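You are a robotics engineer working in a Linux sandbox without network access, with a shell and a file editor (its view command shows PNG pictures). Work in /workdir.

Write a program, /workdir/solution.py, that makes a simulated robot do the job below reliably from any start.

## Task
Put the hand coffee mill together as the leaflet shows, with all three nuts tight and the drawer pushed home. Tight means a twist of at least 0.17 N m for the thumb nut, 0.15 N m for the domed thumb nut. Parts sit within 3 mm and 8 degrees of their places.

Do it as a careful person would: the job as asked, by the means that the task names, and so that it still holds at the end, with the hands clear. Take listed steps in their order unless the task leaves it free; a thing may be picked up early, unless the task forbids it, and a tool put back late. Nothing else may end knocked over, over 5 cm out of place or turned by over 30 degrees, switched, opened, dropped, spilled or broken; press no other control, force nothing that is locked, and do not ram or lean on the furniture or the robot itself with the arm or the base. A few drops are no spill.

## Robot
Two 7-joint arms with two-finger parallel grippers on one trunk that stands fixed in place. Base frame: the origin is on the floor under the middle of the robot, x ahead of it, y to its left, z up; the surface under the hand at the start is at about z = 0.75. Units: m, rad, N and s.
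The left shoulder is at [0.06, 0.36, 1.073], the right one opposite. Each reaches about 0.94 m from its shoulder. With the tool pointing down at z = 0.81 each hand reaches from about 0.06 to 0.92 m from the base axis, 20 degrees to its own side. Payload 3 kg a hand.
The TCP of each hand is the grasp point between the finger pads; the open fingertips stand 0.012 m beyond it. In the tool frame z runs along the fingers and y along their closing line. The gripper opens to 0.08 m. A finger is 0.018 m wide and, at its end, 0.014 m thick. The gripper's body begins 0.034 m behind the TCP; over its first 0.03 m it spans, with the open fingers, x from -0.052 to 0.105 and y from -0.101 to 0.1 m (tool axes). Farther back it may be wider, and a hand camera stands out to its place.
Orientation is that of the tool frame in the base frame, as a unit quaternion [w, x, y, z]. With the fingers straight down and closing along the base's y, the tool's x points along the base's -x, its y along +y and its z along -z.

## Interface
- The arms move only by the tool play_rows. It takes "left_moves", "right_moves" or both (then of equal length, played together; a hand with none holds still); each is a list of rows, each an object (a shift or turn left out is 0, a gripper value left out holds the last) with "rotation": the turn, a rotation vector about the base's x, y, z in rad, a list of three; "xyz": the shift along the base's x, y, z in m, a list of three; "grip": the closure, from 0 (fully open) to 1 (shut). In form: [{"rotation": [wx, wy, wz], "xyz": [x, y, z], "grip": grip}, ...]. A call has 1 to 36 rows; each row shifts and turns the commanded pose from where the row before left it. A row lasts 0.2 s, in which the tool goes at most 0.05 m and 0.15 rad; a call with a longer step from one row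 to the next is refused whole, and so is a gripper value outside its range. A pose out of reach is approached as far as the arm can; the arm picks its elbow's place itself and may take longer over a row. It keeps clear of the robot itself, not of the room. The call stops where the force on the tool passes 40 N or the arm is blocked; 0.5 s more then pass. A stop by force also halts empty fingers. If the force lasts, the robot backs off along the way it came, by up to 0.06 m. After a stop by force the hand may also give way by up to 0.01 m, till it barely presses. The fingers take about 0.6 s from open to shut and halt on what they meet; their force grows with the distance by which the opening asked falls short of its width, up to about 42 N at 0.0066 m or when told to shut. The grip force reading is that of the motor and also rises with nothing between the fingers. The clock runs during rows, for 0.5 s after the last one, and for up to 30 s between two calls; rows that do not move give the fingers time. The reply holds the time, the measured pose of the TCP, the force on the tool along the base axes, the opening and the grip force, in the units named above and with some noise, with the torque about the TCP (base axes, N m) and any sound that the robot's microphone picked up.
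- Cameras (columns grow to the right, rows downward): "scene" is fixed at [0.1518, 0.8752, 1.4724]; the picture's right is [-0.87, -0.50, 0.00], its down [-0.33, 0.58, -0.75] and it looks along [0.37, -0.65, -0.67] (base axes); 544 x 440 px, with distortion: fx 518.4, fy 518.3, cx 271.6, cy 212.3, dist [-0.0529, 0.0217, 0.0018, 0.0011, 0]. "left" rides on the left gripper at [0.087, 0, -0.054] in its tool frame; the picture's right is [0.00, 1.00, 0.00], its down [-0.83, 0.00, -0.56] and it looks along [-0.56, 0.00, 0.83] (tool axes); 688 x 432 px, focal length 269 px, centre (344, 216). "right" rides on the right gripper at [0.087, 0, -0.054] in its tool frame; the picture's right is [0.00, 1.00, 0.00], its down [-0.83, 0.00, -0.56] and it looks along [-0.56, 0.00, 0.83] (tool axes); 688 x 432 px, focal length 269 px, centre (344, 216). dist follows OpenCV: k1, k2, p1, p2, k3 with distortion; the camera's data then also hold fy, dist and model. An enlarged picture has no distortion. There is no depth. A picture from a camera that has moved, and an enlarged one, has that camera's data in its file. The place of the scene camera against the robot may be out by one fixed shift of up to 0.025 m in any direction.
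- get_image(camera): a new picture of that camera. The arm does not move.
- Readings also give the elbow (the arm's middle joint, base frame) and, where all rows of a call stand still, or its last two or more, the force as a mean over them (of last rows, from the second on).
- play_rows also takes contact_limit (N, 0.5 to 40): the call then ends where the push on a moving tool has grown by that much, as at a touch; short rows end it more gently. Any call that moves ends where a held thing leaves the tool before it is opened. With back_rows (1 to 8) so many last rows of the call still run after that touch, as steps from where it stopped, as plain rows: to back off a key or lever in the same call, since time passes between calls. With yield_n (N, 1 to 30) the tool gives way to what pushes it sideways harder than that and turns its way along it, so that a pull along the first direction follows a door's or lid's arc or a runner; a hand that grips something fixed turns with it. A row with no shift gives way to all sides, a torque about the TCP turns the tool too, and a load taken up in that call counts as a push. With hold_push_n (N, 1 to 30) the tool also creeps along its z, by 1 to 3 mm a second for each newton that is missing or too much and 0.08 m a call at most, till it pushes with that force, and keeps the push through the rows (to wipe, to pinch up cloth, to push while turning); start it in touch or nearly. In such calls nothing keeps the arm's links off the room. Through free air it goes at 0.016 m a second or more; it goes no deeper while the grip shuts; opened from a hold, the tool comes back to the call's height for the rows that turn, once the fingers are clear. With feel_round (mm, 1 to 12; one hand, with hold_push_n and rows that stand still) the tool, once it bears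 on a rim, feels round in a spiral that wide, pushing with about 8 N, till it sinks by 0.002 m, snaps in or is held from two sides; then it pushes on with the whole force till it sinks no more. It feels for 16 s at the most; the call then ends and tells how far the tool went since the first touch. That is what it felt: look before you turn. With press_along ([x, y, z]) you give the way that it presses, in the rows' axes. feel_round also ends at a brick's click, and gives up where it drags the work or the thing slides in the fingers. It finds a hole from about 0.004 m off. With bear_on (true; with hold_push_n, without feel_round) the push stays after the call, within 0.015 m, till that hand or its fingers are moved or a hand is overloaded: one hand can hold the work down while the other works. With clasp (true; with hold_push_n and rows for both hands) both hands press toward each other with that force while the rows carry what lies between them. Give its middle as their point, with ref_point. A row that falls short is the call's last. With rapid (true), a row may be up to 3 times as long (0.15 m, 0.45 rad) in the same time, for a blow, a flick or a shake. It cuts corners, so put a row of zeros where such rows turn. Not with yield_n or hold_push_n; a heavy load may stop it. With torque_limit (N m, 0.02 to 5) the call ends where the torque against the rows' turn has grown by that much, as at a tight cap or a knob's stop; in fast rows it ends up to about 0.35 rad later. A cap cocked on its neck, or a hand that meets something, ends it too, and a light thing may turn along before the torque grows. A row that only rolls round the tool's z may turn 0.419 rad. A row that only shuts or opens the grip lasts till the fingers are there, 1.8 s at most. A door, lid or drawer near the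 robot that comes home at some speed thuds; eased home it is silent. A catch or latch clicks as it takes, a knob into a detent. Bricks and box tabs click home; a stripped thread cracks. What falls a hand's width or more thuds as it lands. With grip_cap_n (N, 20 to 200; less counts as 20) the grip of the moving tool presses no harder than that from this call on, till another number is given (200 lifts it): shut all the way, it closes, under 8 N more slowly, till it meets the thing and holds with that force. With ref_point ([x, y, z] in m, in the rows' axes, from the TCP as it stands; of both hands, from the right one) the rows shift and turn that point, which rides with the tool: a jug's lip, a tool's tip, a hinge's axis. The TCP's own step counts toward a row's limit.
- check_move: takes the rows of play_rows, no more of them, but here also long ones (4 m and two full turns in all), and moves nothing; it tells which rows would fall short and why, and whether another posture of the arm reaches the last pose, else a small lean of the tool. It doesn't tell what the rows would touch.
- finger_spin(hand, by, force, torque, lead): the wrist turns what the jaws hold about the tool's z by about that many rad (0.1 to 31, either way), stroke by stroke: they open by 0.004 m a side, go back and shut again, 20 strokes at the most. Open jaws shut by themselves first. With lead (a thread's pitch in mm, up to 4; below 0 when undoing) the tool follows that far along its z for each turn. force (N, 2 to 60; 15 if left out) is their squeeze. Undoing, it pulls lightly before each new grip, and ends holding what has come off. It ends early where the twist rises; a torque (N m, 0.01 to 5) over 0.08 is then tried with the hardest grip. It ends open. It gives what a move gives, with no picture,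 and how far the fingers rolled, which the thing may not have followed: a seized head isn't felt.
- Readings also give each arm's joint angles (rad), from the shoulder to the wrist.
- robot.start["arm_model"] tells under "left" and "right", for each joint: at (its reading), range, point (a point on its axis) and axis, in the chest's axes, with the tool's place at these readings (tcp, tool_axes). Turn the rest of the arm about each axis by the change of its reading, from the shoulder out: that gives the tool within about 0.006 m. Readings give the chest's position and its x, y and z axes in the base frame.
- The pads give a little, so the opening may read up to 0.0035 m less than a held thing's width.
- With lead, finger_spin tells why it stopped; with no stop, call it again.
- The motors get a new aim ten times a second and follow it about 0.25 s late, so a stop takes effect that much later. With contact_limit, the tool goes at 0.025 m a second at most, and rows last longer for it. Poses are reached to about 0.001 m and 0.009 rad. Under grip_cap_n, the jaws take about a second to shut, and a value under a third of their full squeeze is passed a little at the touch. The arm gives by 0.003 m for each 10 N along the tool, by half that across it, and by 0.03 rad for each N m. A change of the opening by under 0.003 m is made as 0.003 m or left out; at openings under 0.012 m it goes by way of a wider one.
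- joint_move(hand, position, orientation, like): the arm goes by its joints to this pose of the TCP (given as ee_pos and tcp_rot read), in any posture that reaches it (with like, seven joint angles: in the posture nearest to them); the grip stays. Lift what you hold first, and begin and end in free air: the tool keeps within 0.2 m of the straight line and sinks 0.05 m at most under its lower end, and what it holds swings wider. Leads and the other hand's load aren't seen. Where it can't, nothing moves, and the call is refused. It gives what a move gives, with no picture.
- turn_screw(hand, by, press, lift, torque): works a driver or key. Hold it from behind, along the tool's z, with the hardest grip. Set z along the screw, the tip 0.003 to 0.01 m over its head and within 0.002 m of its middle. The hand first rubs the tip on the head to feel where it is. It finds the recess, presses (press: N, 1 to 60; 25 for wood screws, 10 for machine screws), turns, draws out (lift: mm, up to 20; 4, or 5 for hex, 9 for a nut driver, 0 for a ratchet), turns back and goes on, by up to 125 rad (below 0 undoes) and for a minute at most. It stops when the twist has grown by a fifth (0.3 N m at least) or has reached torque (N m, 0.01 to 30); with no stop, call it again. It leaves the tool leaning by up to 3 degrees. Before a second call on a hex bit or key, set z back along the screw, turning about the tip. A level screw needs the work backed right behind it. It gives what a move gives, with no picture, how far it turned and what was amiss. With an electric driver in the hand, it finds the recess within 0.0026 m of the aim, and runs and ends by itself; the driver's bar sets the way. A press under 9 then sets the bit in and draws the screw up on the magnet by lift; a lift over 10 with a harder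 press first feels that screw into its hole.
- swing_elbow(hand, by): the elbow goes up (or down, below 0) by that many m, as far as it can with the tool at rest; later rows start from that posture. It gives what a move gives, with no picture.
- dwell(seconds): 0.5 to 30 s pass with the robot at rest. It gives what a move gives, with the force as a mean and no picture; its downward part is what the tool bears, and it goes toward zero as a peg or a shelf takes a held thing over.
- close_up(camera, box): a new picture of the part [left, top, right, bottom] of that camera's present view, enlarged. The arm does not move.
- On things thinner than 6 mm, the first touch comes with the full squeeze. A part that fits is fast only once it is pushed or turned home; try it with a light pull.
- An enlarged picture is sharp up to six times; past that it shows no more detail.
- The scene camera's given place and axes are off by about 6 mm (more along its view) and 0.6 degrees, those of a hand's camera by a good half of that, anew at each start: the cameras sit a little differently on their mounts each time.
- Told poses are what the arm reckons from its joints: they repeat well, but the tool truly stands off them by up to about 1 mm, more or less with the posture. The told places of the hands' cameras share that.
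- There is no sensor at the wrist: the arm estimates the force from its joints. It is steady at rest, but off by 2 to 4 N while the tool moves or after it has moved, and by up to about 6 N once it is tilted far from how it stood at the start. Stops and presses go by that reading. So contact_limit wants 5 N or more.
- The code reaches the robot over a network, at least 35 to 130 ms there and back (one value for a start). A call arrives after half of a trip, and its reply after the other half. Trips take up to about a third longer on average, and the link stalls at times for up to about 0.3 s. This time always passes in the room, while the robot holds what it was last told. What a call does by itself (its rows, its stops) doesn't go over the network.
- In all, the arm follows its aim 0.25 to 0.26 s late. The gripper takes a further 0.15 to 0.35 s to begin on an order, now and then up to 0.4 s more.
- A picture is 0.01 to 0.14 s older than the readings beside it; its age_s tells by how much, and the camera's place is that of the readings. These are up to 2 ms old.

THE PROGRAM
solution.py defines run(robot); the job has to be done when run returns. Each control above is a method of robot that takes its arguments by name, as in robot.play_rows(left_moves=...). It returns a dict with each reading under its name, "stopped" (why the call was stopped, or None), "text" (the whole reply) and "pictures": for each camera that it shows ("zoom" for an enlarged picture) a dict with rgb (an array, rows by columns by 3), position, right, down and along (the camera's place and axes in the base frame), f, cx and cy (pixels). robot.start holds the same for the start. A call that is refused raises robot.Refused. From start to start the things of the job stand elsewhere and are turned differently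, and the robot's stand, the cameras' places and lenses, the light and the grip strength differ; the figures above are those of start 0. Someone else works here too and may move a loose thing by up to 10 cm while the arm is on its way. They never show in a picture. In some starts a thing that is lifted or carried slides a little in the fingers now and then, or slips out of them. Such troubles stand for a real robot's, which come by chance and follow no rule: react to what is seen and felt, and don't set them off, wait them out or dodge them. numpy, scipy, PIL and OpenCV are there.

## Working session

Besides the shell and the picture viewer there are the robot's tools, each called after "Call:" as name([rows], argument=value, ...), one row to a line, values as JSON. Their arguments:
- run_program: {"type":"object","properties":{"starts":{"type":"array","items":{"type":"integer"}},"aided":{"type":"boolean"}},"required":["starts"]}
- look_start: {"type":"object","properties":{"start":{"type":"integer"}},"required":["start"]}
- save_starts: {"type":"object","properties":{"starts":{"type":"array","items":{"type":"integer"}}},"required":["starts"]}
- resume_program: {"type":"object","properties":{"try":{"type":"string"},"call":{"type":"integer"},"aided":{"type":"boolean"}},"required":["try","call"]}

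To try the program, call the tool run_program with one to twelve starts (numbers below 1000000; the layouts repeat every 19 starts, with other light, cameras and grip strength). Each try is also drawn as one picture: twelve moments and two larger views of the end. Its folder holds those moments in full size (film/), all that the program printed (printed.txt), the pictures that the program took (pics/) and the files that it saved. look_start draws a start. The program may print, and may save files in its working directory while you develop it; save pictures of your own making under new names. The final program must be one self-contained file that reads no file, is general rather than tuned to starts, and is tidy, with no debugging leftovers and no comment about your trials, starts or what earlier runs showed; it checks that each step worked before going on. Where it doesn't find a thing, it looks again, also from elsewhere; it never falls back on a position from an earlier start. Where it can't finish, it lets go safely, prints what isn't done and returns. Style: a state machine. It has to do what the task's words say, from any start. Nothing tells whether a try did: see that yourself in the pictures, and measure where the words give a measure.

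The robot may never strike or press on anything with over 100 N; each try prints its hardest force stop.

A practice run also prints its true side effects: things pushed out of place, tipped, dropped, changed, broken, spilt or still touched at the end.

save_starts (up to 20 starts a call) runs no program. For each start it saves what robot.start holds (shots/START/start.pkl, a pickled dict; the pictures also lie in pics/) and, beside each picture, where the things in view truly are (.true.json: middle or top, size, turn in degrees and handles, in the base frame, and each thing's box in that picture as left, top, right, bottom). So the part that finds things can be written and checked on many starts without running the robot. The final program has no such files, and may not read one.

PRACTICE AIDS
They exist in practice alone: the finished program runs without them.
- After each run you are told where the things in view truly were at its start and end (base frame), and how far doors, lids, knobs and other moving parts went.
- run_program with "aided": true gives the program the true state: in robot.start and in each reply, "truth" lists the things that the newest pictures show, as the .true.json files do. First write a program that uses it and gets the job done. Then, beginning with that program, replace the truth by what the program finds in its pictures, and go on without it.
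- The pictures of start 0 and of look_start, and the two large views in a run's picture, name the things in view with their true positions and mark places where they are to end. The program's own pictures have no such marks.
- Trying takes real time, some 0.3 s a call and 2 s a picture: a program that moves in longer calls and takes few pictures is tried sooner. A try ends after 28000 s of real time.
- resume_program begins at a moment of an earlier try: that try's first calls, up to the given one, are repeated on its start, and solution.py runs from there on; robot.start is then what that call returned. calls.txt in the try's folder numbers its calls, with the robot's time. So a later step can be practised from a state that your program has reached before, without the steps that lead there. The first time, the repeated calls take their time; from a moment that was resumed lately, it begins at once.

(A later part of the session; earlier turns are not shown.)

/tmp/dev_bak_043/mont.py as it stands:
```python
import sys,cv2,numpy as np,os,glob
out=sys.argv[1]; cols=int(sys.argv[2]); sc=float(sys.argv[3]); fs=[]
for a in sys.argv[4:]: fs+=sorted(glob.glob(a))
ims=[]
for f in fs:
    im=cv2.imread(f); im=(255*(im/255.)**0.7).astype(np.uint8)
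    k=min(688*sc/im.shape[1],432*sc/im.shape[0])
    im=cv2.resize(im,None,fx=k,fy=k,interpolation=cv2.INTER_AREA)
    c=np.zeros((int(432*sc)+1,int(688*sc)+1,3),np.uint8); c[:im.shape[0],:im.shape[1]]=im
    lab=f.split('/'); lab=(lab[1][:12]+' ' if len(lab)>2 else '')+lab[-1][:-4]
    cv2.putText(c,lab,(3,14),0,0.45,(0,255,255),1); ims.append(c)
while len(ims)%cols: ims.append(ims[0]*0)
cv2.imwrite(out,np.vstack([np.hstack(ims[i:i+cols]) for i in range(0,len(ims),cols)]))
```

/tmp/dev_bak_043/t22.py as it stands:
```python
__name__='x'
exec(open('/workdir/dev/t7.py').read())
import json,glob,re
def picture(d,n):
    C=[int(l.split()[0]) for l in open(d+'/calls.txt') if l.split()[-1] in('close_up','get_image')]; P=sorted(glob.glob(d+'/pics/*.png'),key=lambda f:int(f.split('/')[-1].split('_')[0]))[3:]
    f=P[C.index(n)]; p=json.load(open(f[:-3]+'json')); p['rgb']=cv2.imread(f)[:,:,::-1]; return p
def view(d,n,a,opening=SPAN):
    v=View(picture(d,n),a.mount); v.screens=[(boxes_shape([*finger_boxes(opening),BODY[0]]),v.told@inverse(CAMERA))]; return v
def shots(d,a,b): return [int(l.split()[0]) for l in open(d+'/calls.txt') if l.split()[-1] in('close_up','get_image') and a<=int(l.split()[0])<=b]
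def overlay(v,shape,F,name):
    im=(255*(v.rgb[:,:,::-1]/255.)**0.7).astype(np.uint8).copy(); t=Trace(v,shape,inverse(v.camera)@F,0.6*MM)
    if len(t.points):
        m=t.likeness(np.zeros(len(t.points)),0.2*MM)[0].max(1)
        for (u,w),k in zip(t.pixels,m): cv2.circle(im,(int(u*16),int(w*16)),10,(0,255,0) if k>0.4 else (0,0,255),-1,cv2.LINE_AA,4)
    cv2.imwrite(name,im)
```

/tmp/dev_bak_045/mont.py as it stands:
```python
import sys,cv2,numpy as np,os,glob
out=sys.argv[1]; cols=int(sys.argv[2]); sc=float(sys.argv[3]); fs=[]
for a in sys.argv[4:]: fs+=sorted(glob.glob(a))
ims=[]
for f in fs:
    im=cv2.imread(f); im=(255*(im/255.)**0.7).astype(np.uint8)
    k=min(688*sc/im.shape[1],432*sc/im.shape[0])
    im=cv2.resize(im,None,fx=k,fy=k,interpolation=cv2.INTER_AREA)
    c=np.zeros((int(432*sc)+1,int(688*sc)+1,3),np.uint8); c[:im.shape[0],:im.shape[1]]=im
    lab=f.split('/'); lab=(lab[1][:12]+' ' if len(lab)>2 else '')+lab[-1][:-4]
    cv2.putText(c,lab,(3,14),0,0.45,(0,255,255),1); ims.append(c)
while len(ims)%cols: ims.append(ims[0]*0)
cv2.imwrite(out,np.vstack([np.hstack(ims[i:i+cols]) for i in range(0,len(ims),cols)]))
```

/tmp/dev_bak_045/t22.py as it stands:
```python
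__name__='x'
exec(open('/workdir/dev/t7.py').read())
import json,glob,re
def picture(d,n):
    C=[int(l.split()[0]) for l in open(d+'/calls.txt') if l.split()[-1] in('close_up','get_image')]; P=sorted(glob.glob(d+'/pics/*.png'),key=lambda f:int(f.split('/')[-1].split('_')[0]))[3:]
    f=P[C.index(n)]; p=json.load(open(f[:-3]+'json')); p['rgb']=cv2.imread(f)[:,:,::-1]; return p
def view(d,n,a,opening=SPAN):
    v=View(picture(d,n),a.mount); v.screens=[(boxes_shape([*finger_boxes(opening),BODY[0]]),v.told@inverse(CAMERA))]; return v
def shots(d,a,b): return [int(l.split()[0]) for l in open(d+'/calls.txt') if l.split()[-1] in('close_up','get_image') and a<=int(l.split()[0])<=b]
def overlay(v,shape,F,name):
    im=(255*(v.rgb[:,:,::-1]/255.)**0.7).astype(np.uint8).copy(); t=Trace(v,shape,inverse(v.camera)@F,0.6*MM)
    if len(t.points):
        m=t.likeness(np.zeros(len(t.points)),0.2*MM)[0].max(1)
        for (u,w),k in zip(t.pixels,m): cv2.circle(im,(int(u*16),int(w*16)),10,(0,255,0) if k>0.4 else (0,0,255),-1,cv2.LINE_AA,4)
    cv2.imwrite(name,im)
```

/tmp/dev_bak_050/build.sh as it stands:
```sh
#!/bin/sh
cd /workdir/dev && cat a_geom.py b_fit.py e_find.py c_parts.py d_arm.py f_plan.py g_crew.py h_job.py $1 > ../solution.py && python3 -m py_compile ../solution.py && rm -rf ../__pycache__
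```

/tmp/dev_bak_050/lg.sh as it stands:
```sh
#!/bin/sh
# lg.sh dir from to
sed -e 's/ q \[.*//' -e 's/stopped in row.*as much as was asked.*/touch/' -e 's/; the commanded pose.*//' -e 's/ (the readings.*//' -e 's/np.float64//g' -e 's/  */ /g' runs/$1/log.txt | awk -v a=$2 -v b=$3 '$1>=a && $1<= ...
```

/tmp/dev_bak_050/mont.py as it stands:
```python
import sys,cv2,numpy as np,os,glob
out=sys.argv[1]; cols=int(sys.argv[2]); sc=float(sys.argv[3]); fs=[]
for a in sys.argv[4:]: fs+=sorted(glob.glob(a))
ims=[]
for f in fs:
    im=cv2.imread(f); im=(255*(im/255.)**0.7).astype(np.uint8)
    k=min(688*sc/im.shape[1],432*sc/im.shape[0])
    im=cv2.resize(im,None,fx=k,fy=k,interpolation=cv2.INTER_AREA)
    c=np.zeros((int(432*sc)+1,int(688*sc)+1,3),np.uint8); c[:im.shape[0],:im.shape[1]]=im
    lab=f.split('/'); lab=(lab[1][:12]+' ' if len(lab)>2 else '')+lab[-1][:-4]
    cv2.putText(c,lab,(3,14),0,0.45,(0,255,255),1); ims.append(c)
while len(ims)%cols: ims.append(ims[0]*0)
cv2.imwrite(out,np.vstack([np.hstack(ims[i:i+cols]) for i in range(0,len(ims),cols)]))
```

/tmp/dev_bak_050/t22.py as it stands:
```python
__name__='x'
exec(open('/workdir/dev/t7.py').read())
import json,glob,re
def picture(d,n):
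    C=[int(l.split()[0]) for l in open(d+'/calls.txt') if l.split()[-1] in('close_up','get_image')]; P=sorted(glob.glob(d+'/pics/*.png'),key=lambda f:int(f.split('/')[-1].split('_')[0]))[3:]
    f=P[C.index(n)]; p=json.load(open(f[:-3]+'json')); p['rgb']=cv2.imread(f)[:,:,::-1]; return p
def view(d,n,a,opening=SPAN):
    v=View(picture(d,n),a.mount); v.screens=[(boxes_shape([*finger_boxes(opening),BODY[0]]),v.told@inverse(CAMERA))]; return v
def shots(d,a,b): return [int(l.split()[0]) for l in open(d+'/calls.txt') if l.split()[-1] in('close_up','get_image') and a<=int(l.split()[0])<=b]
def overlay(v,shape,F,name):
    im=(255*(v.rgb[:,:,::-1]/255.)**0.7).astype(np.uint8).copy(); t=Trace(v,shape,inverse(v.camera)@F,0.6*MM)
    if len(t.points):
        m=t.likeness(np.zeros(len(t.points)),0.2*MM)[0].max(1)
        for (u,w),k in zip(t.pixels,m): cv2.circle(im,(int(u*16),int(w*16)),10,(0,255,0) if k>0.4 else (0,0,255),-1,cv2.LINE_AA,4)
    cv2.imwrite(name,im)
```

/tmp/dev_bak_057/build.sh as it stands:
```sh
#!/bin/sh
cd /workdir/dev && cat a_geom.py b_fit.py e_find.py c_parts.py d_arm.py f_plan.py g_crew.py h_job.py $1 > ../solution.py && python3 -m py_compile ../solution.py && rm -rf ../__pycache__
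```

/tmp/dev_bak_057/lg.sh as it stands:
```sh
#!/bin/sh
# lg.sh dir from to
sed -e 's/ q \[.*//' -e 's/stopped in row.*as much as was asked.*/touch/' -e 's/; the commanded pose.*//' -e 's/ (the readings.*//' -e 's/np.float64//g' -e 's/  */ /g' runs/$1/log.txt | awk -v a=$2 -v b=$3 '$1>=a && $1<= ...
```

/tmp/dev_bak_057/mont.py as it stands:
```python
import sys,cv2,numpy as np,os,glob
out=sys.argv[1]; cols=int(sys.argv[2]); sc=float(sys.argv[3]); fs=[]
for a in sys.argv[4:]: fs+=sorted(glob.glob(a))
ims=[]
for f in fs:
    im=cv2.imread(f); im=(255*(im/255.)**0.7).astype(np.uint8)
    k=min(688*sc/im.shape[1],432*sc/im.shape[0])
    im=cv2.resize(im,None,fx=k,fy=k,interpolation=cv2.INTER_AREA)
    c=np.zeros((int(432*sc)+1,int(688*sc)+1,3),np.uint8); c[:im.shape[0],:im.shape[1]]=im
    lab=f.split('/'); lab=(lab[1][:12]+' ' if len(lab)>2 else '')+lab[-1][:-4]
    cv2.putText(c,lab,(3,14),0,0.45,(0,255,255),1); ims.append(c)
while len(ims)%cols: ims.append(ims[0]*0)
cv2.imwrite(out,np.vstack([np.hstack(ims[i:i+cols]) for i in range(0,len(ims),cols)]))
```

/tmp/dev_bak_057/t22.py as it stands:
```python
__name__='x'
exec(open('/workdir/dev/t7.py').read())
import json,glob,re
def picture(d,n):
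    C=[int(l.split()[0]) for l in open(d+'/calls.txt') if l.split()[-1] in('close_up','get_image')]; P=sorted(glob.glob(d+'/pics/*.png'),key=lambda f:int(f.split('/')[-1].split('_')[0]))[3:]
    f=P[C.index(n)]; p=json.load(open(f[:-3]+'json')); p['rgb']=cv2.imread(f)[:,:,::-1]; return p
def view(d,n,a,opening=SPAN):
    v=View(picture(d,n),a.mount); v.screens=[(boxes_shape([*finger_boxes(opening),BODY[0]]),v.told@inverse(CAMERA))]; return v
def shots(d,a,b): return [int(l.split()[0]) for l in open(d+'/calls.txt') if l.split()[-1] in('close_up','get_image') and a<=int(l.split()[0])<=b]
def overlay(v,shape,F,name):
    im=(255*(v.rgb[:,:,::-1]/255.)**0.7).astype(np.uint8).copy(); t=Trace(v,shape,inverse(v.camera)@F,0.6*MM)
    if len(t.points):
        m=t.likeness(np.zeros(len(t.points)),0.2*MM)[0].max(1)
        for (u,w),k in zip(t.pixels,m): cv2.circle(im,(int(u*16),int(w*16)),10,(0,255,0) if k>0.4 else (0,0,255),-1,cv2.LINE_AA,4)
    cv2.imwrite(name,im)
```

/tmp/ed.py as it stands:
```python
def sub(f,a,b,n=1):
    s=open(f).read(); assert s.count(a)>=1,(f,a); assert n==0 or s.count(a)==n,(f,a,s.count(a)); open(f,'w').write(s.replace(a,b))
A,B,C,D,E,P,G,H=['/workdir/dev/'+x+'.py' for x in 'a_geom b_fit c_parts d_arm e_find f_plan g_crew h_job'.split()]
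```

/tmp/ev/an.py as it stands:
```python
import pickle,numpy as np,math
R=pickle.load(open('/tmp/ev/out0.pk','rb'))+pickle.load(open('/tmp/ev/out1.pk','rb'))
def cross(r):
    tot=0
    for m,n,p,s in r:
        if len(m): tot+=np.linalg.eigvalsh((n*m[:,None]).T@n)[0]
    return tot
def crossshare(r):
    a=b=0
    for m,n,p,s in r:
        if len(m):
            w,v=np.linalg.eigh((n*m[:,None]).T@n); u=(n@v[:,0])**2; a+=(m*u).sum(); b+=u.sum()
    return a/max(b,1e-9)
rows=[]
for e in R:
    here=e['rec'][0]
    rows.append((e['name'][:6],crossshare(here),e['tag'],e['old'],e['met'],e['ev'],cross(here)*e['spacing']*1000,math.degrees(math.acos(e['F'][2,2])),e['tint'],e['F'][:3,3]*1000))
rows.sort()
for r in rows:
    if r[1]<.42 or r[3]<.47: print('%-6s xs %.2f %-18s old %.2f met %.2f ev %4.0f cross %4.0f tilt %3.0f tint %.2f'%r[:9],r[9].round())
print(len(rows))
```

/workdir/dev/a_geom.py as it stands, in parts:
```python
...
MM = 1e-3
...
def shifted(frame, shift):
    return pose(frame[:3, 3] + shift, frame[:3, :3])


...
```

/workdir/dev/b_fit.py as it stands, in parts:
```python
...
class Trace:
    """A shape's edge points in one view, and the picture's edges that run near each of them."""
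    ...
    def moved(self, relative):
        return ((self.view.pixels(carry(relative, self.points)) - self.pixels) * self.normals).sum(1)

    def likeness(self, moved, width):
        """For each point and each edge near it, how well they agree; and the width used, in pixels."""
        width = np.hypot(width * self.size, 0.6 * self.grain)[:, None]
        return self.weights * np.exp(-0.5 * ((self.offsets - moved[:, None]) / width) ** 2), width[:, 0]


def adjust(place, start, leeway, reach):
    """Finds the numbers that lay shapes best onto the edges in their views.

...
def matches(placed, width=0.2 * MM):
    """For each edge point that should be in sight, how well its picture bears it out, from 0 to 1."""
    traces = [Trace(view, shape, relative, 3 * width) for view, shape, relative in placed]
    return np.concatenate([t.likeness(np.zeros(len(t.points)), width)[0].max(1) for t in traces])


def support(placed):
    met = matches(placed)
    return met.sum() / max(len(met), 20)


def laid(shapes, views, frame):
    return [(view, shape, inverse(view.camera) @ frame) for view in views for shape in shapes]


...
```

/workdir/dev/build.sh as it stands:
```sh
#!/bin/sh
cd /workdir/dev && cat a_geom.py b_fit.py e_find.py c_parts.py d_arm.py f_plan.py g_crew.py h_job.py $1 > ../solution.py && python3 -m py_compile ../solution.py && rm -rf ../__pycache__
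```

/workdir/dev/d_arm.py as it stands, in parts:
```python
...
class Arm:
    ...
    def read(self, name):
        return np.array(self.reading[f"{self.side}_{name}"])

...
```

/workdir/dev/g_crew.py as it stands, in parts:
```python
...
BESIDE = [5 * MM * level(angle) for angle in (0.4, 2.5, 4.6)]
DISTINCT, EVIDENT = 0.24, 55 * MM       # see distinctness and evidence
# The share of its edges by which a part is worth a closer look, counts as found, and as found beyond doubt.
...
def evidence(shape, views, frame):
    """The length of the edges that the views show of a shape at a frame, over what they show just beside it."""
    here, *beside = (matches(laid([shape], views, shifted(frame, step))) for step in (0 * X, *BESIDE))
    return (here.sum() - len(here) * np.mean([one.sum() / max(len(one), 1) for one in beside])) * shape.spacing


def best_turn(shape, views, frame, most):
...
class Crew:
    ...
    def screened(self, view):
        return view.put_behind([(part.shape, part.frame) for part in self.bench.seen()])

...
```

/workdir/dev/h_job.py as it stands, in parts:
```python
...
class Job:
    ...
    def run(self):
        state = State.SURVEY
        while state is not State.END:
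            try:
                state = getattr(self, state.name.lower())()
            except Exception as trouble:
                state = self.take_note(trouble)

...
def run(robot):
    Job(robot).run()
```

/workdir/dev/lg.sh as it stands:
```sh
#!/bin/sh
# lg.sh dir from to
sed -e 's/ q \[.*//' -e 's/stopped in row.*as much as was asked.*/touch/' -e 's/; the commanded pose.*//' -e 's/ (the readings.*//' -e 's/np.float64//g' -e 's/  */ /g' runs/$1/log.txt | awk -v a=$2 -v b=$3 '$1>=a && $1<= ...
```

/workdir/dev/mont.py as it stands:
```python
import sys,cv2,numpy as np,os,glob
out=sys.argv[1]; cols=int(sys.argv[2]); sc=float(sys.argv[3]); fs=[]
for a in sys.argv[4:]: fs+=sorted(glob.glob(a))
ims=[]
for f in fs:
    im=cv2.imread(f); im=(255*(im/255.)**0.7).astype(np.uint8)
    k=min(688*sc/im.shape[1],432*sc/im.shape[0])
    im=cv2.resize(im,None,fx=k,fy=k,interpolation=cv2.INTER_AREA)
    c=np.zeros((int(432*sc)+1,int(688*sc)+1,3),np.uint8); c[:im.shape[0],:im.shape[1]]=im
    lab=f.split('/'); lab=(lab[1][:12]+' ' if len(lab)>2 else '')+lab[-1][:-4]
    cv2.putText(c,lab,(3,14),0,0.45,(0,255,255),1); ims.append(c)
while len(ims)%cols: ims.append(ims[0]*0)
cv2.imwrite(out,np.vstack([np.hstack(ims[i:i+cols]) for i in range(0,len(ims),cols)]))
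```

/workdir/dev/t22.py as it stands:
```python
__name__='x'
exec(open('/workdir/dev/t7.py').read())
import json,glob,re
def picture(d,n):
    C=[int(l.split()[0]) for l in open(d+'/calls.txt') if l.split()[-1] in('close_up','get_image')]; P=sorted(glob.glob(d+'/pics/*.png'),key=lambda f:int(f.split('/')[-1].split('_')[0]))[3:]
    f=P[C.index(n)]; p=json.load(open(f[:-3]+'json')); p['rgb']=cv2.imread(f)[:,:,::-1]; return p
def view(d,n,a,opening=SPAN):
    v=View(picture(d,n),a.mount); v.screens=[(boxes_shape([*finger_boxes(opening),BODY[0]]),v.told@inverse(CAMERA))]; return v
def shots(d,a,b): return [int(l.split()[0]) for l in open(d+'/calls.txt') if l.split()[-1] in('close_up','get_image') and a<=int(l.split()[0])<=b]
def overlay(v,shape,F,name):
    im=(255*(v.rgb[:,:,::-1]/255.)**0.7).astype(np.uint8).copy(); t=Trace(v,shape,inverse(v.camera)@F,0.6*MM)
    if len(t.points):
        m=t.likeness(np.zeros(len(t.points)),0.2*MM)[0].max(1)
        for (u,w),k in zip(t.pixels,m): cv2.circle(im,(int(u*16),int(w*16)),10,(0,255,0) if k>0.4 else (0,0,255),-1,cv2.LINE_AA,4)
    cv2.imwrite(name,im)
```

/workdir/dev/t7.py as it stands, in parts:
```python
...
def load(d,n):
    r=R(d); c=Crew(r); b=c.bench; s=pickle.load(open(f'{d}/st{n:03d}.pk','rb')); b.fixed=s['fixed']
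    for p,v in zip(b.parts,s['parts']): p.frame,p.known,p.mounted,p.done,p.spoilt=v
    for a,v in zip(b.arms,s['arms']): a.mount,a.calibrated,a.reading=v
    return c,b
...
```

```bash
cd /workdir; cat >> /tmp/ev/an.py <<'EOF'
print('--- by cross')
rows.sort(key=lambda r:r[6])
for r in rows[:52]: print('%-6s xs %.2f %-18s old %.2f met %.2f ev %4.0f cross %4.0f tilt %3.0f tint %.2f'%r[:9],r[9].round())
EOF
python3 /tmp/ev/an.py | sed -n '/by cross/,$p'
```

```text
--- by cross
domed  xs 0.07 058_start179_56    old 0.50 met 0.50 ev   92 cross    5 tilt 114 tint 1.00 [770. 437. 767.]
domed  xs 0.09 058_start179_52    old 0.48 met 0.48 ev   88 cross    6 tilt  69 tint 1.00 [751. 425. 764.]
domed  xs 0.12 058_start179_453   old 0.44 met 0.47 ev   95 cross    8 tilt  65 tint 1.00 [751. 419. 762.]
second xs 0.12 046_start133_347   old 0.51 met 0.51 ev  110 cross    8 tilt  67 tint 0.80 [795. 483. 761.]
domed  xs 0.13 058_start179_441   old 0.51 met 0.51 ev  107 cross    8 tilt  67 tint 1.00 [737. 433. 764.]
second xs 0.13 046_start133_327   old 0.41 met 0.41 ev   82 cross    9 tilt  46 tint 0.73 [789. 497. 756.]
domed  xs 0.14 058_start179_437   old 0.47 met 0.47 ev   90 cross    9 tilt  66 tint 1.00 [753. 416. 759.]
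second xs 0.29 046_start128_340   old 0.45 met 0.45 ev   66 cross    9 tilt  56 tint 0.64 [596. 398. 755.]
second xs 0.18 046_start133_335   old 0.40 met 0.40 ev   40 cross    9 tilt  62 tint 0.78 [502. 277. 754.]
domed  xs 0.15 058_start179_449   old 0.53 met 0.53 ev  112 cross   10 tilt  67 tint 1.00 [737. 431. 763.]
second xs 0.15 046_start133_331   old 0.35 met 0.35 ev   50 cross   10 tilt  59 tint 0.81 [796. 497. 755.]
domed  xs 0.16 058_start179_457   old 0.55 met 0.54 ev  112 cross   11 tilt  67 tint 1.00 [739. 419. 759.]
domed  xs 0.17 058_start179_445   old 0.47 met 0.47 ev   85 cross   11 tilt  64 tint 1.00 [753. 416. 759.]
second xs 0.16 046_start133_351   old 0.43 met 0.40 ev   55 cross   11 tilt  65 tint 0.78 [798. 499. 752.]
domed  xs 0.20 058_start173_414   old 0.44 met 0.43 ev   69 cross   11 tilt  54 tint 1.00 [609. 118. 762.]
second xs 0.18 046_start133_359   old 0.36 met 0.36 ev   41 cross   12 tilt 120 tint 0.76 [620. 346. 769.]
second xs 0.19 046_start133_310   old 0.32 met 0.33 ev   30 cross   12 tilt  62 tint 0.55 [499. 221. 756.]
second xs 0.18 046_start133_343   old 0.55 met 0.52 ev   72 cross   12 tilt 113 tint 0.93 [831. 414. 767.]
second xs 0.19 046_start133_367   old 0.42 met 0.42 ev   47 cross   13 tilt 130 tint 0.34 [825. 430. 771.]
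second xs 0.24 046_start133_339   old 0.52 met 0.52 ev   74 cross   16 tilt 132 tint 0.56 [827. 420. 768.]
second xs 0.18 046_start133_363   old 0.31 met 0.31 ev   52 cross   20 tilt 117 tint 0.33 [545. 348. 768.]
second xs 0.20 046_start133_306   old 0.39 met 0.39 ev   61 cross   22 tilt  62 tint 0.68 [498. 239. 760.]
domed  xs 0.25 058_start173_418   old 0.34 met 0.35 ev   46 cross   27 tilt  47 tint 1.00 [614. 121. 762.]
second xs 0.77 058_start174_297   old 0.60 met 0.59 ev  159 cross   59 tilt  53 tint 0.90 [657. -16. 755.]
first  xs 0.69 058_start179_168   old 0.61 met 0.61 ev  179 cross   61 tilt  49 tint 0.99 [462. 210. 756.]
domed  xs 0.33 045_start115_421   old 0.42 met 0.42 ev   91 cross   62 tilt  36 tint 1.00 [629. 288. 754.]
domed  xs 0.54 058_start173_485   old 0.67 met 0.67 ev  204 cross   64 tilt  90 tint 1.00 [759.  92. 762.]
second xs 0.76 058_start174_301   old 0.79 met 0.79 ev  233 cross   66 tilt  53 tint 0.99 [657. -16. 756.]
second xs 0.53 046_start133_383   old 0.60 met 0.60 ev  140 cross   75 tilt  90 tint 1.00 [541. 709. 762.]
first  xs 0.71 045_start114_213   old 0.73 met 0.73 ev  115 cross   75 tilt 179 tint 0.33 [428. 415. 768.]
domed  xs 0.39 050_start144_421   old 0.46 met 0.46 ev  115 cross   76 tilt  13 tint 1.00 [634. 276. 754.]
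domed  xs 0.65 058_start173_439   old 0.73 met 0.73 ev  223 cross   77 tilt  90 tint 1.00 [759.  92. 763.]
domed  xs 0.67 058_start173_435   old 0.68 met 0.68 ev  165 cross   77 tilt  89 tint 1.00 [759.  92. 763.]
domed  xs 0.44 046_start130_71    old 0.47 met 0.46 ev  105 cross   78 tilt   3 tint 1.00 [573. 138. 749.]
first  xs 0.60 043_start111_318   old 0.74 met 0.74 ev  198 cross   81 tilt  55 tint 0.99 [696. -41. 756.]
domed  xs 0.40 056_start149_51    old 0.50 met 0.50 ev  116 cross   83 tilt   2 tint 0.99 [572. 140. 750.]
domed  xs 0.73 058_start173_481   old 0.69 met 0.69 ev  178 cross   84 tilt  89 tint 1.00 [759.  92. 763.]
domed  xs 0.46 050_start144_425   old 0.51 met 0.51 ev  143 cross   85 tilt   1 tint 1.00 [637. 270. 750.]
domed  xs 0.44 046_start130_67    old 0.53 met 0.53 ev  121 cross   86 tilt   1 tint 1.00 [573. 137. 749.]
domed  xs 0.75 058_start173_511   old 0.76 met 0.76 ev  237 cross   88 tilt  90 tint 1.00 [489.  -6. 763.]
domed  xs 0.77 058_start173_507   old 0.70 met 0.70 ev  173 cross   90 tilt  88 tint 1.00 [489.  -6. 763.]
spindl xs 0.47 057_start161_71    old 0.61 met 0.61 ev  316 cross   91 tilt   1 tint 1.00 [482. 362. 748.]
domed  xs 0.48 046_start129_52    old 0.53 met 0.53 ev  125 cross   91 tilt   3 tint 1.00 [547. 372. 750.]
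domed  xs 0.53 046_start129_56    old 0.51 met 0.51 ev  153 cross   92 tilt   3 tint 1.00 [546. 372. 750.]
domed  xs 0.52 056_start149_55    old 0.50 met 0.50 ev  131 cross   93 tilt   0 tint 1.00 [572. 139. 750.]
domed  xs 0.48 057_start171_53    old 0.56 met 0.56 ev  126 cross   93 tilt   3 tint 1.00 [755. 195. 751.]
domed  xs 0.53 043_start111_71    old 0.52 met 0.52 ev  126 cross   93 tilt   0 tint 1.00 [572. 138. 749.]
second xs 0.67 046_start133_387   old 0.73 met 0.73 ev  216 cross   94 tilt  90 tint 0.97 [541. 709. 763.]
domed  xs 0.56 058_start178_54    old 0.63 met 0.63 ev  149 cross   96 tilt   2 tint 1.00 [663. 425. 751.]
domed  xs 0.55 058_start175_437   old 0.54 met 0.54 ev  153 cross   96 tilt   1 tint 1.00 [513. 252. 750.]
first  xs 0.70 043_start111_314   old 0.59 met 0.59 ev  179 cross   96 tilt  56 tint 0.99 [696. -40. 756.]
domed  xs 0.51 043_start105_52    old 0.56 met 0.56 ev  112 cross   96 tilt   2 tint 1.00 [696.  58. 750.]
```

```bash
cd /workdir; cat >> /tmp/ev/an.py <<'EOF'
print('--- net')
rows=[((cross(e['rec'][0])-np.mean([cross(r) for r in e['rec'][1:]]))*e['spacing']*1000,e['tag'],e['name'][:6],e['old'],e['ev'],cross(e['rec'][0])*e['spacing']*1000,[round(cross([r])*e['spacing']*1000) for r in e['rec'][0]]) for e in R]
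rows.sort()
for r in rows[:44]: print('%4.0f %-18s %-6s met %.2f ev %4.0f cross %4.0f'%r[:6],r[6])
EOF
python3 /tmp/ev/an.py | sed -n '/--- net/,$p'; grep -n "make_out\|SETBACK\|GRASP" runs/046_start128/log.txt | awk -F'[: ]+' '$3>="c330" && $3<="c400"' | cut -c1-170 | head -20; python3 dev/mont.py /tmp/m.png 4 0.5 /tmp/ev/046_start128_340_*.jpg /tmp/ev/058_start173_41[48]_*.jpg /tmp/ev/046_start133_339_*.jpg
```

```text
--- net
   1 058_start179_56    domed  met 0.50 ev   92 cross    5 [2, 2]
   1 046_start133_347   second met 0.51 ev  110 cross    8 [5, 3]
   1 058_start179_52    domed  met 0.48 ev   88 cross    6 [4, 2]
   2 046_start133_343   second met 0.55 ev   72 cross   12 [7, 5]
   2 046_start133_331   second met 0.35 ev   50 cross   10 [5, 6]
   2 046_start133_359   second met 0.36 ev   41 cross   12 [8, 4]
   2 058_start179_441   domed  met 0.51 ev  107 cross    8 [2, 6]
   3 058_start179_453   domed  met 0.44 ev   95 cross    8 [4, 4]
   3 046_start133_327   second met 0.41 ev   82 cross    9 [4, 5]
   3 058_start179_449   domed  met 0.53 ev  112 cross   10 [3, 7]
   3 046_start133_310   second met 0.32 ev   30 cross   12 [7, 5]
   3 046_start133_335   second met 0.40 ev   40 cross    9 [6, 4]
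   4 058_start179_457   domed  met 0.55 ev  112 cross   11 [7, 3]
   4 046_start133_351   second met 0.43 ev   55 cross   11 [5, 7]
   4 046_start133_367   second met 0.42 ev   47 cross   13 [7, 6]
   4 058_start179_437   domed  met 0.47 ev   90 cross    9 [5, 4]
   4 046_start133_339   second met 0.52 ev   74 cross   16 [9, 7]
   5 046_start133_306   second met 0.39 ev   61 cross   22 [17, 5]
   5 046_start133_363   second met 0.31 ev   52 cross   20 [13, 7]
   5 046_start128_340   second met 0.45 ev   66 cross    9 [6, 4]
   6 058_start173_414   domed  met 0.44 ev   69 cross   11 [9, 3]
   6 058_start179_445   domed  met 0.47 ev   85 cross   11 [7, 4]
  13 058_start173_418   domed  met 0.34 ev   46 cross   27 [7, 20]
  31 045_start115_421   domed  met 0.42 ev   91 cross   62 [27, 35]
  38 046_start133_383   second met 0.60 ev  140 cross   75 [9, 66]
  45 058_start174_297   second met 0.60 ev  159 cross   59 [32, 27]
  45 058_start173_435   domed  met 0.68 ev  165 cross   77 [55, 22]
  46 058_start173_485   domed  met 0.67 ev  204 cross   64 [50, 14]
  46 058_start174_301   second met 0.79 ev  233 cross   66 [41, 25]
  46 058_start179_168   first  met 0.61 ev  179 cross   61 [37, 25]
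  47 046_start130_71    domed  met 0.47 ev  105 cross   78 [56, 22]
  51 043_start105_52    domed  met 0.56 ev  112 cross   96 [49, 47]
  52 057_start161_71    spindl met 0.61 ev  316 cross   91 [36, 54]
  52 045_start114_213   first  met 0.73 ev  115 cross   75 [73, 2]
  53 046_start130_67    domed  met 0.53 ev  121 cross   86 [38, 48]
  53 056_start149_51    domed  met 0.50 ev  116 cross   83 [38, 45]
  53 050_start144_421   domed  met 0.46 ev  115 cross   76 [22, 54]
  55 043_start111_318   first  met 0.74 ev  198 cross   81 [75, 6]
  55 058_start173_439   domed  met 0.73 ev  223 cross   77 [53, 24]
  55 057_start171_53    domed  met 0.56 ev  126 cross   93 [42, 51]
  57 046_start129_52    domed  met 0.53 ev  125 cross   91 [47, 44]
  57 058_start173_481   domed  met 0.69 ev  178 cross   84 [57, 27]
  60 043_start111_71    domed  met 0.52 ev  126 cross   93 [43, 50]
  61 046_start128_366   second met 0.56 ev  145 cross   98 [46, 52]
202: 523.5 c336   SETBACK the part slipped out of the fingers
206: 530.8 c340    make_out d084 second thumb nut met 0.45 ev 66 [540.3 365.6 750.0] y2.0 t0.4 -> [596.3 397.8 754.7] y-116.7 t55.7
207: 539.4 c344    make_out d085 second thumb nut met 0.00 ev 7 [596.3 397.8 754.7] y-116.7 t55.7 -> [593.8 367.3 765.6] y-180.0 t179.0
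210: 600.6 c362    make_out d087 second thumb nut met 0.63 ev 160 [397.3 316.6 766.5] y-180.0 t180.0 -> [398.5 317.0 768.4] y-117.2 t179.3
211: 610.7 c366    make_out d088 second thumb nut met 0.56 ev 146 [398.5 317.0 768.4] y-117.2 t179.3 -> [398.4 317.2 768.9] y180.0 t179.5
214: 610.7 c366 GRASP second thumb nut
228: 656.8 c390    make_out d092 second thumb nut met 0.74 ev 249 [377.6 371.8 768.1] y-140.4 t112.4 -> [374.9 359.3 755.3] y106.4 t49.8
229: 666.8 c394    make_out d093 second thumb nut met 0.74 ev 258 [374.9 359.3 755.3] y106.4 t49.8 -> [375.0 359.6 755.4] y78.0 t49.8
232: 666.8 c394 GRASP second thumb nut
```

View /tmp/m.png

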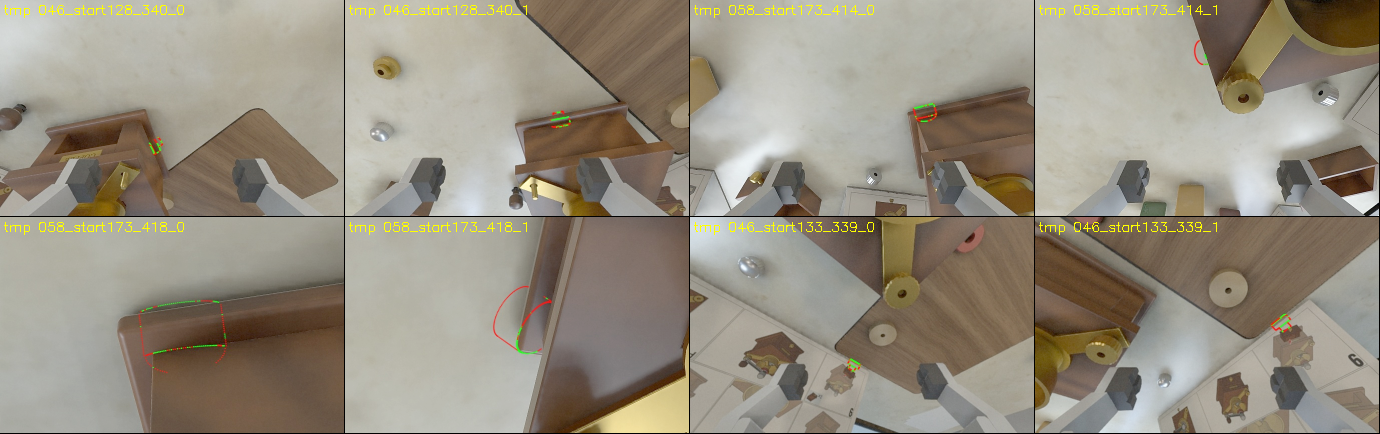

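```bash
cd /workdir; cp -r dev /tmp/dev_bak_058; cat > /tmp/e1.py <<'EOF'
exec(open('/tmp/ed.py').read())
sub(B,'''        return self.weights * np.exp(-0.5 * ((self.offsets - moved[:, None]) / width) ** 2), width[:, 0]
''','''        return self.weights * np.exp(-0.5 * ((self.offsets - moved[:, None]) / width) ** 2), width[:, 0]

    def met(self, width):
        return self.likeness(np.zeros(len(self.points)), width)[0].max(1)
''')
sub(B,'''    traces = [Trace(view, shape, relative, 3 * width) for view, shape, relative in placed]
    return np.concatenate([t.likeness(np.zeros(len(t.points)), width)[0].max(1) for t in traces])
''','''    return np.concatenate([Trace(*entry, 3 * width).met(width) for entry in placed])


def crosswise(placed, width=0.2 * MM):
    """How many edge points the pictures bear out, but for the direction in which most of those in a picture run."""
    traces = (Trace(*entry, 3 * width) for entry in placed)
    return sum(np.linalg.eigvalsh(t.normals.T * t.met(width) @ t.normals)[0] for t in traces)
''')
sub(G,'''    """The length of the edges that the views show of a shape at a frame, over what they show just beside it."""
    here, *beside = (matches(laid([shape], views, shifted(frame, step))) for step in (0 * X, *BESIDE))
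    return (here.sum() - len(here) * np.mean([one.sum() / max(len(one), 1) for one in beside])) * shape.spacing
''','''    """The length of the edges that the views show of a shape at a frame, over what they show just beside it.
    What a mere straight line would bear out does not count."""
    here, *beside = (crosswise(laid([shape], views, shifted(frame, step))) for step in (0 * X, *BESIDE))
    return (here - np.mean(beside)) * shape.spacing
''')
sub(G,'DISTINCT, EVIDENT = 0.24, 55 * MM','DISTINCT, EVIDENT = 0.24, 15 * MM')
EOF
python3 /tmp/e1.py; grep -n "EVIDENT" dev/[a-h]_*.py; cat > /tmp/t.py <<'EOF'
exec(open('/workdir/dev/t22.py').read())
R_=pickle.load(open('/tmp/ev/out0.pk','rb'))+pickle.load(open('/tmp/ev/out1.pk','rb'))
for tag,st in (('058_start179_441',None),('058_start174_297',None),('045_start115_421',None)):
    e=next(e for e in R_ if e['tag']==tag); d='runs/'+tag.rsplit('_',1)[0]; n=int(tag.rsplit('_',1)[1])
    st=max(k for k in (int(f[-6:-3]) for f in glob.glob(d+'/st[0-9]*.pk')) if k<=n)
    c,b=load(d,st); p=next(p for p in b.parts if p.name==e['name']); p.known=False
    V=[c.screened(view(d,k,b.left)) for k in shots(d,n-10,n)[-2:]]
    print(tag,evidence(p.shape,V,e['F'])/MM,support(laid([p.shape],V,e['F'])),evidence(p.shape,V,shifted(e['F'],X)))
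EOF
python3 /tmp/t.py
```

```text
dev/g_crew.py:22:DISTINCT, EVIDENT = 0.24, 15 * MM       # see distinctness and evidence
dev/g_crew.py:369:            if met < least or evidence(part.shape, views, frame) < EVIDENT:
058_start179_441 2.258538871881012 0.5092397550557859 0.0
058_start174_297 44.536763724083215 0.5914231031281149 0.0
045_start115_421 31.070805042983128 0.4220647407025479 0.0
```

```bash
cd /workdir; sh dev/lg.sh 058_start173 760 1300 190 | grep -v "fit d\|feel short\|grip " | head -70; for s in 183 174 181; do grep "sight_crank" runs/058_start$s/log.txt | tail -1 | cut -c1-170; done; python3 dev/mont.py /tmp/m.png 3 0.8 $(ls runs/058_start183/d*crank0.jpg | tail -1) $(ls runs/058_start183/d*domed0.jpg | tail -1) $(ls runs/058_start183/d*case0.jpg | tail -1)
```

```text
 767.6 c435 make_out d115 domed nut met 0.68 ev 166 [759.2 92.1 762.7] y-102.6 t89.5 -> [759.1 92.0 763.0] y74.0 t88.6
 780.6 c439 make_out d116 domed nut met 0.73 ev 223 [759.1 92.0 763.0] y74.0 t88.6 -> [759.1 91.8 762.8] y76.5 t89.7
 780.6 c439 PLAN domed nut
 780.6 c439 SHOVE domed nut
 817.1 c441 call swing_elbow 1.3s None 
 824.3 c443 call swing_elbow 1.1s None 
 832.2 c448 call joint_move 3.4s None 
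 839.9 c452 calib right [-0.28 1.49 0.36] [-0.003 -0.0002 -0.0014] met 0.62 [659.3 204.2 750.3] y-152.8 t0.0
 850.8 c455 SETBACK no hand could take it as it lay
 850.8 c455 RECOVER domed nut
 851.9 c456 PLAN domed nut
 851.9 c456 FIND domed nut
 877.4 c469 spot case 0.32 [651.8 218.2 750.1] y26.9 t0.1 | 0.13 [628.9 206.8 750.3] y26.7 t0.1 | 0.07 [673.9 418.0 752.0] y90.3 t0.1 tint [[0.43, -0.22], [0.23, -0.21]]
 877.4 c469 orient [651.8 218.2 750.1] y-153.1 t0.0 tops [0.57, 0.54] fronts [81, -8, 1, -15]
 899.6 c477 calib left [-3.99 -2.52 -6.98] [0.0006 0.0028 0.0008] met 0.71 [651.4 218.6 749.8] y-153.2 t0.0
 899.6 c477 orient [651.4 218.6 749.8] y-153.2 t0.0 tops [0.71, 0.61] fronts [119, -24, 10, -23]
 899.6 c477 PLAN domed nut
 899.6 c477 FIND domed nut
 911.2 c481 make_out d117 domed nut met 0.69 ev 179 [759.1 91.8 762.8] y76.5 t89.7 -> [759.1 92.0 762.8] y-103.1 t88.8
 923.9 c485 make_out d118 domed nut met 0.67 ev 204 [759.1 92.0 762.8] y-103.1 t88.8 -> [759.1 92.0 762.4] y-102.8 t89.8
 923.9 c485 PLAN domed nut
 923.9 c485 move left domed nut at [759.1 92.0 762.4] y-102.8 t89.8 h-0.2>-0.2 lean -0.00>-0.03 to [490.5 2.2 762.5] y-102.7 t88.1 cpu 2.9
 923.9 c485 GRASP domed nut
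 940.6 c495 CARRY domed nut
 945.3 c496 SET_DOWN domed nut
 951.4 c503 PLAN domed nut
 951.4 c503 FIND domed nut
 956.6 c507 make_out d122 domed nut met 0.70 ev 176 [490.4 2.0 762.5] y-102.6 t88.1 -> [489.1 -6.0 762.6] y-103.0 t87.9
 967.1 c511 make_out d123 domed nut met 0.76 ev 238 [489.1 -6.0 762.6] y-103.0 t87.9 -> [489.0 -5.8 762.8] y-103.2 t89.8
 967.1 c511 PLAN domed nut
 967.1 c511 move left domed nut at [489.0 -5.8 762.8] y-103.2 t89.8 h2.9>1.9 lean -0.30>1.27 fit cpu 0.5
 967.1 c511 GRASP domed nut
 982.0 c521 CARRY domed nut
 995.2 c523 SEAT domed nut
 995.2 c526 square d128 [0.0, 0.0, 0.0, 0.0] False [-0.1 -0.2 154.8] y127.4 t0.0
1002.3 c533 CHECK domed nut
1002.3 c535 PLAN domed nut
1002.3 c535 TIGHTEN domed nut
1007.6 c537 call joint_move 2.8s None 
1154.5 c603 call finger_spin 6.1s None 0.698
1184.7 c614 call finger_spin 12.9s the twist at the wrist rose to the torque asked for 0.035
1203.1 c632 PLAN domed nut
1203.1 c632 move right drawer at [813.6 -93.6 750.9] y-54.7 t0.1 h0.6>0.6 lean -0.30>-0.30 to [463.5 -25.8 750.0] y-54.7 t0.1 cpu 0.9
1203.1 c632 GRASP drawer
1214.8 c635 call swing_elbow 1.6s None 
1222.6 c645 CARRY drawer
1225.9 c646 SET_DOWN drawer
1232.2 c654 PLAN drawer
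1232.2 c654 move left drawer at [463.7 -25.8 750.8] y-54.6 t0.0 h0.6>-1.1 lean -0.30>-0.30 fit cpu 0.2
1232.2 c654 GRASP drawer
1238.8 c656 call joint_move 3.5s None 
1256.3 c671 CARRY drawer
1265.2 c673 call joint_move 4.2s None 
1273.0 c675 SEAT drawer
1290.0 c693 CHECK drawer
1290.0 c695 PLAN drawer
1290.0 c695 PUSH drawer
1300.0 c704 PLAN drawer
1300.0 c704 LEAVE drawer
1116.7 c637    fit d171 sight_crank crank met 0.74 d [-0.1 -0.2 -0.4] [ 0.5  0.6 -0.6] rel [0.8 0.2 149.4] y-0.6 t0.7
1062.7 c589    fit d171 sight_crank crank met 0.62 d [ 0.  -0.3 -0.1] [ 0.6  0.5 -0.1] rel [2.0 0.2 150.0] y-0.1 t1.0
 892.2 c539    fit d153 sight_crank crank met 0.75 d [ 0.1 -0.1  0.4] [0.1 0.3 0.3] rel [2.0 0.3 149.9] y0.3 t1.2
```

View /tmp/m.png

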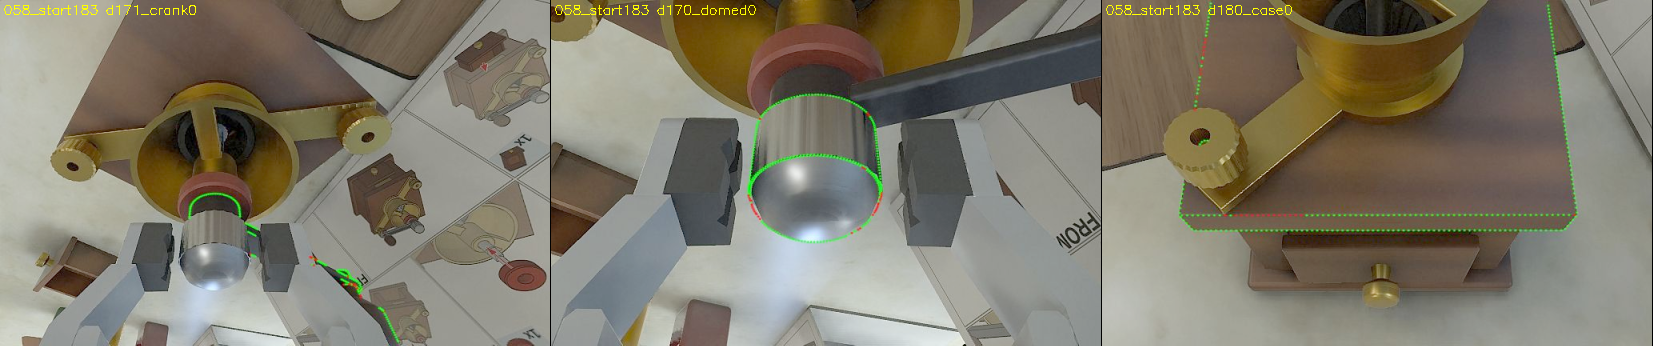

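```bash
cd /workdir; sh dev/build.sh z_debug.py
```

```text
(no output)
```

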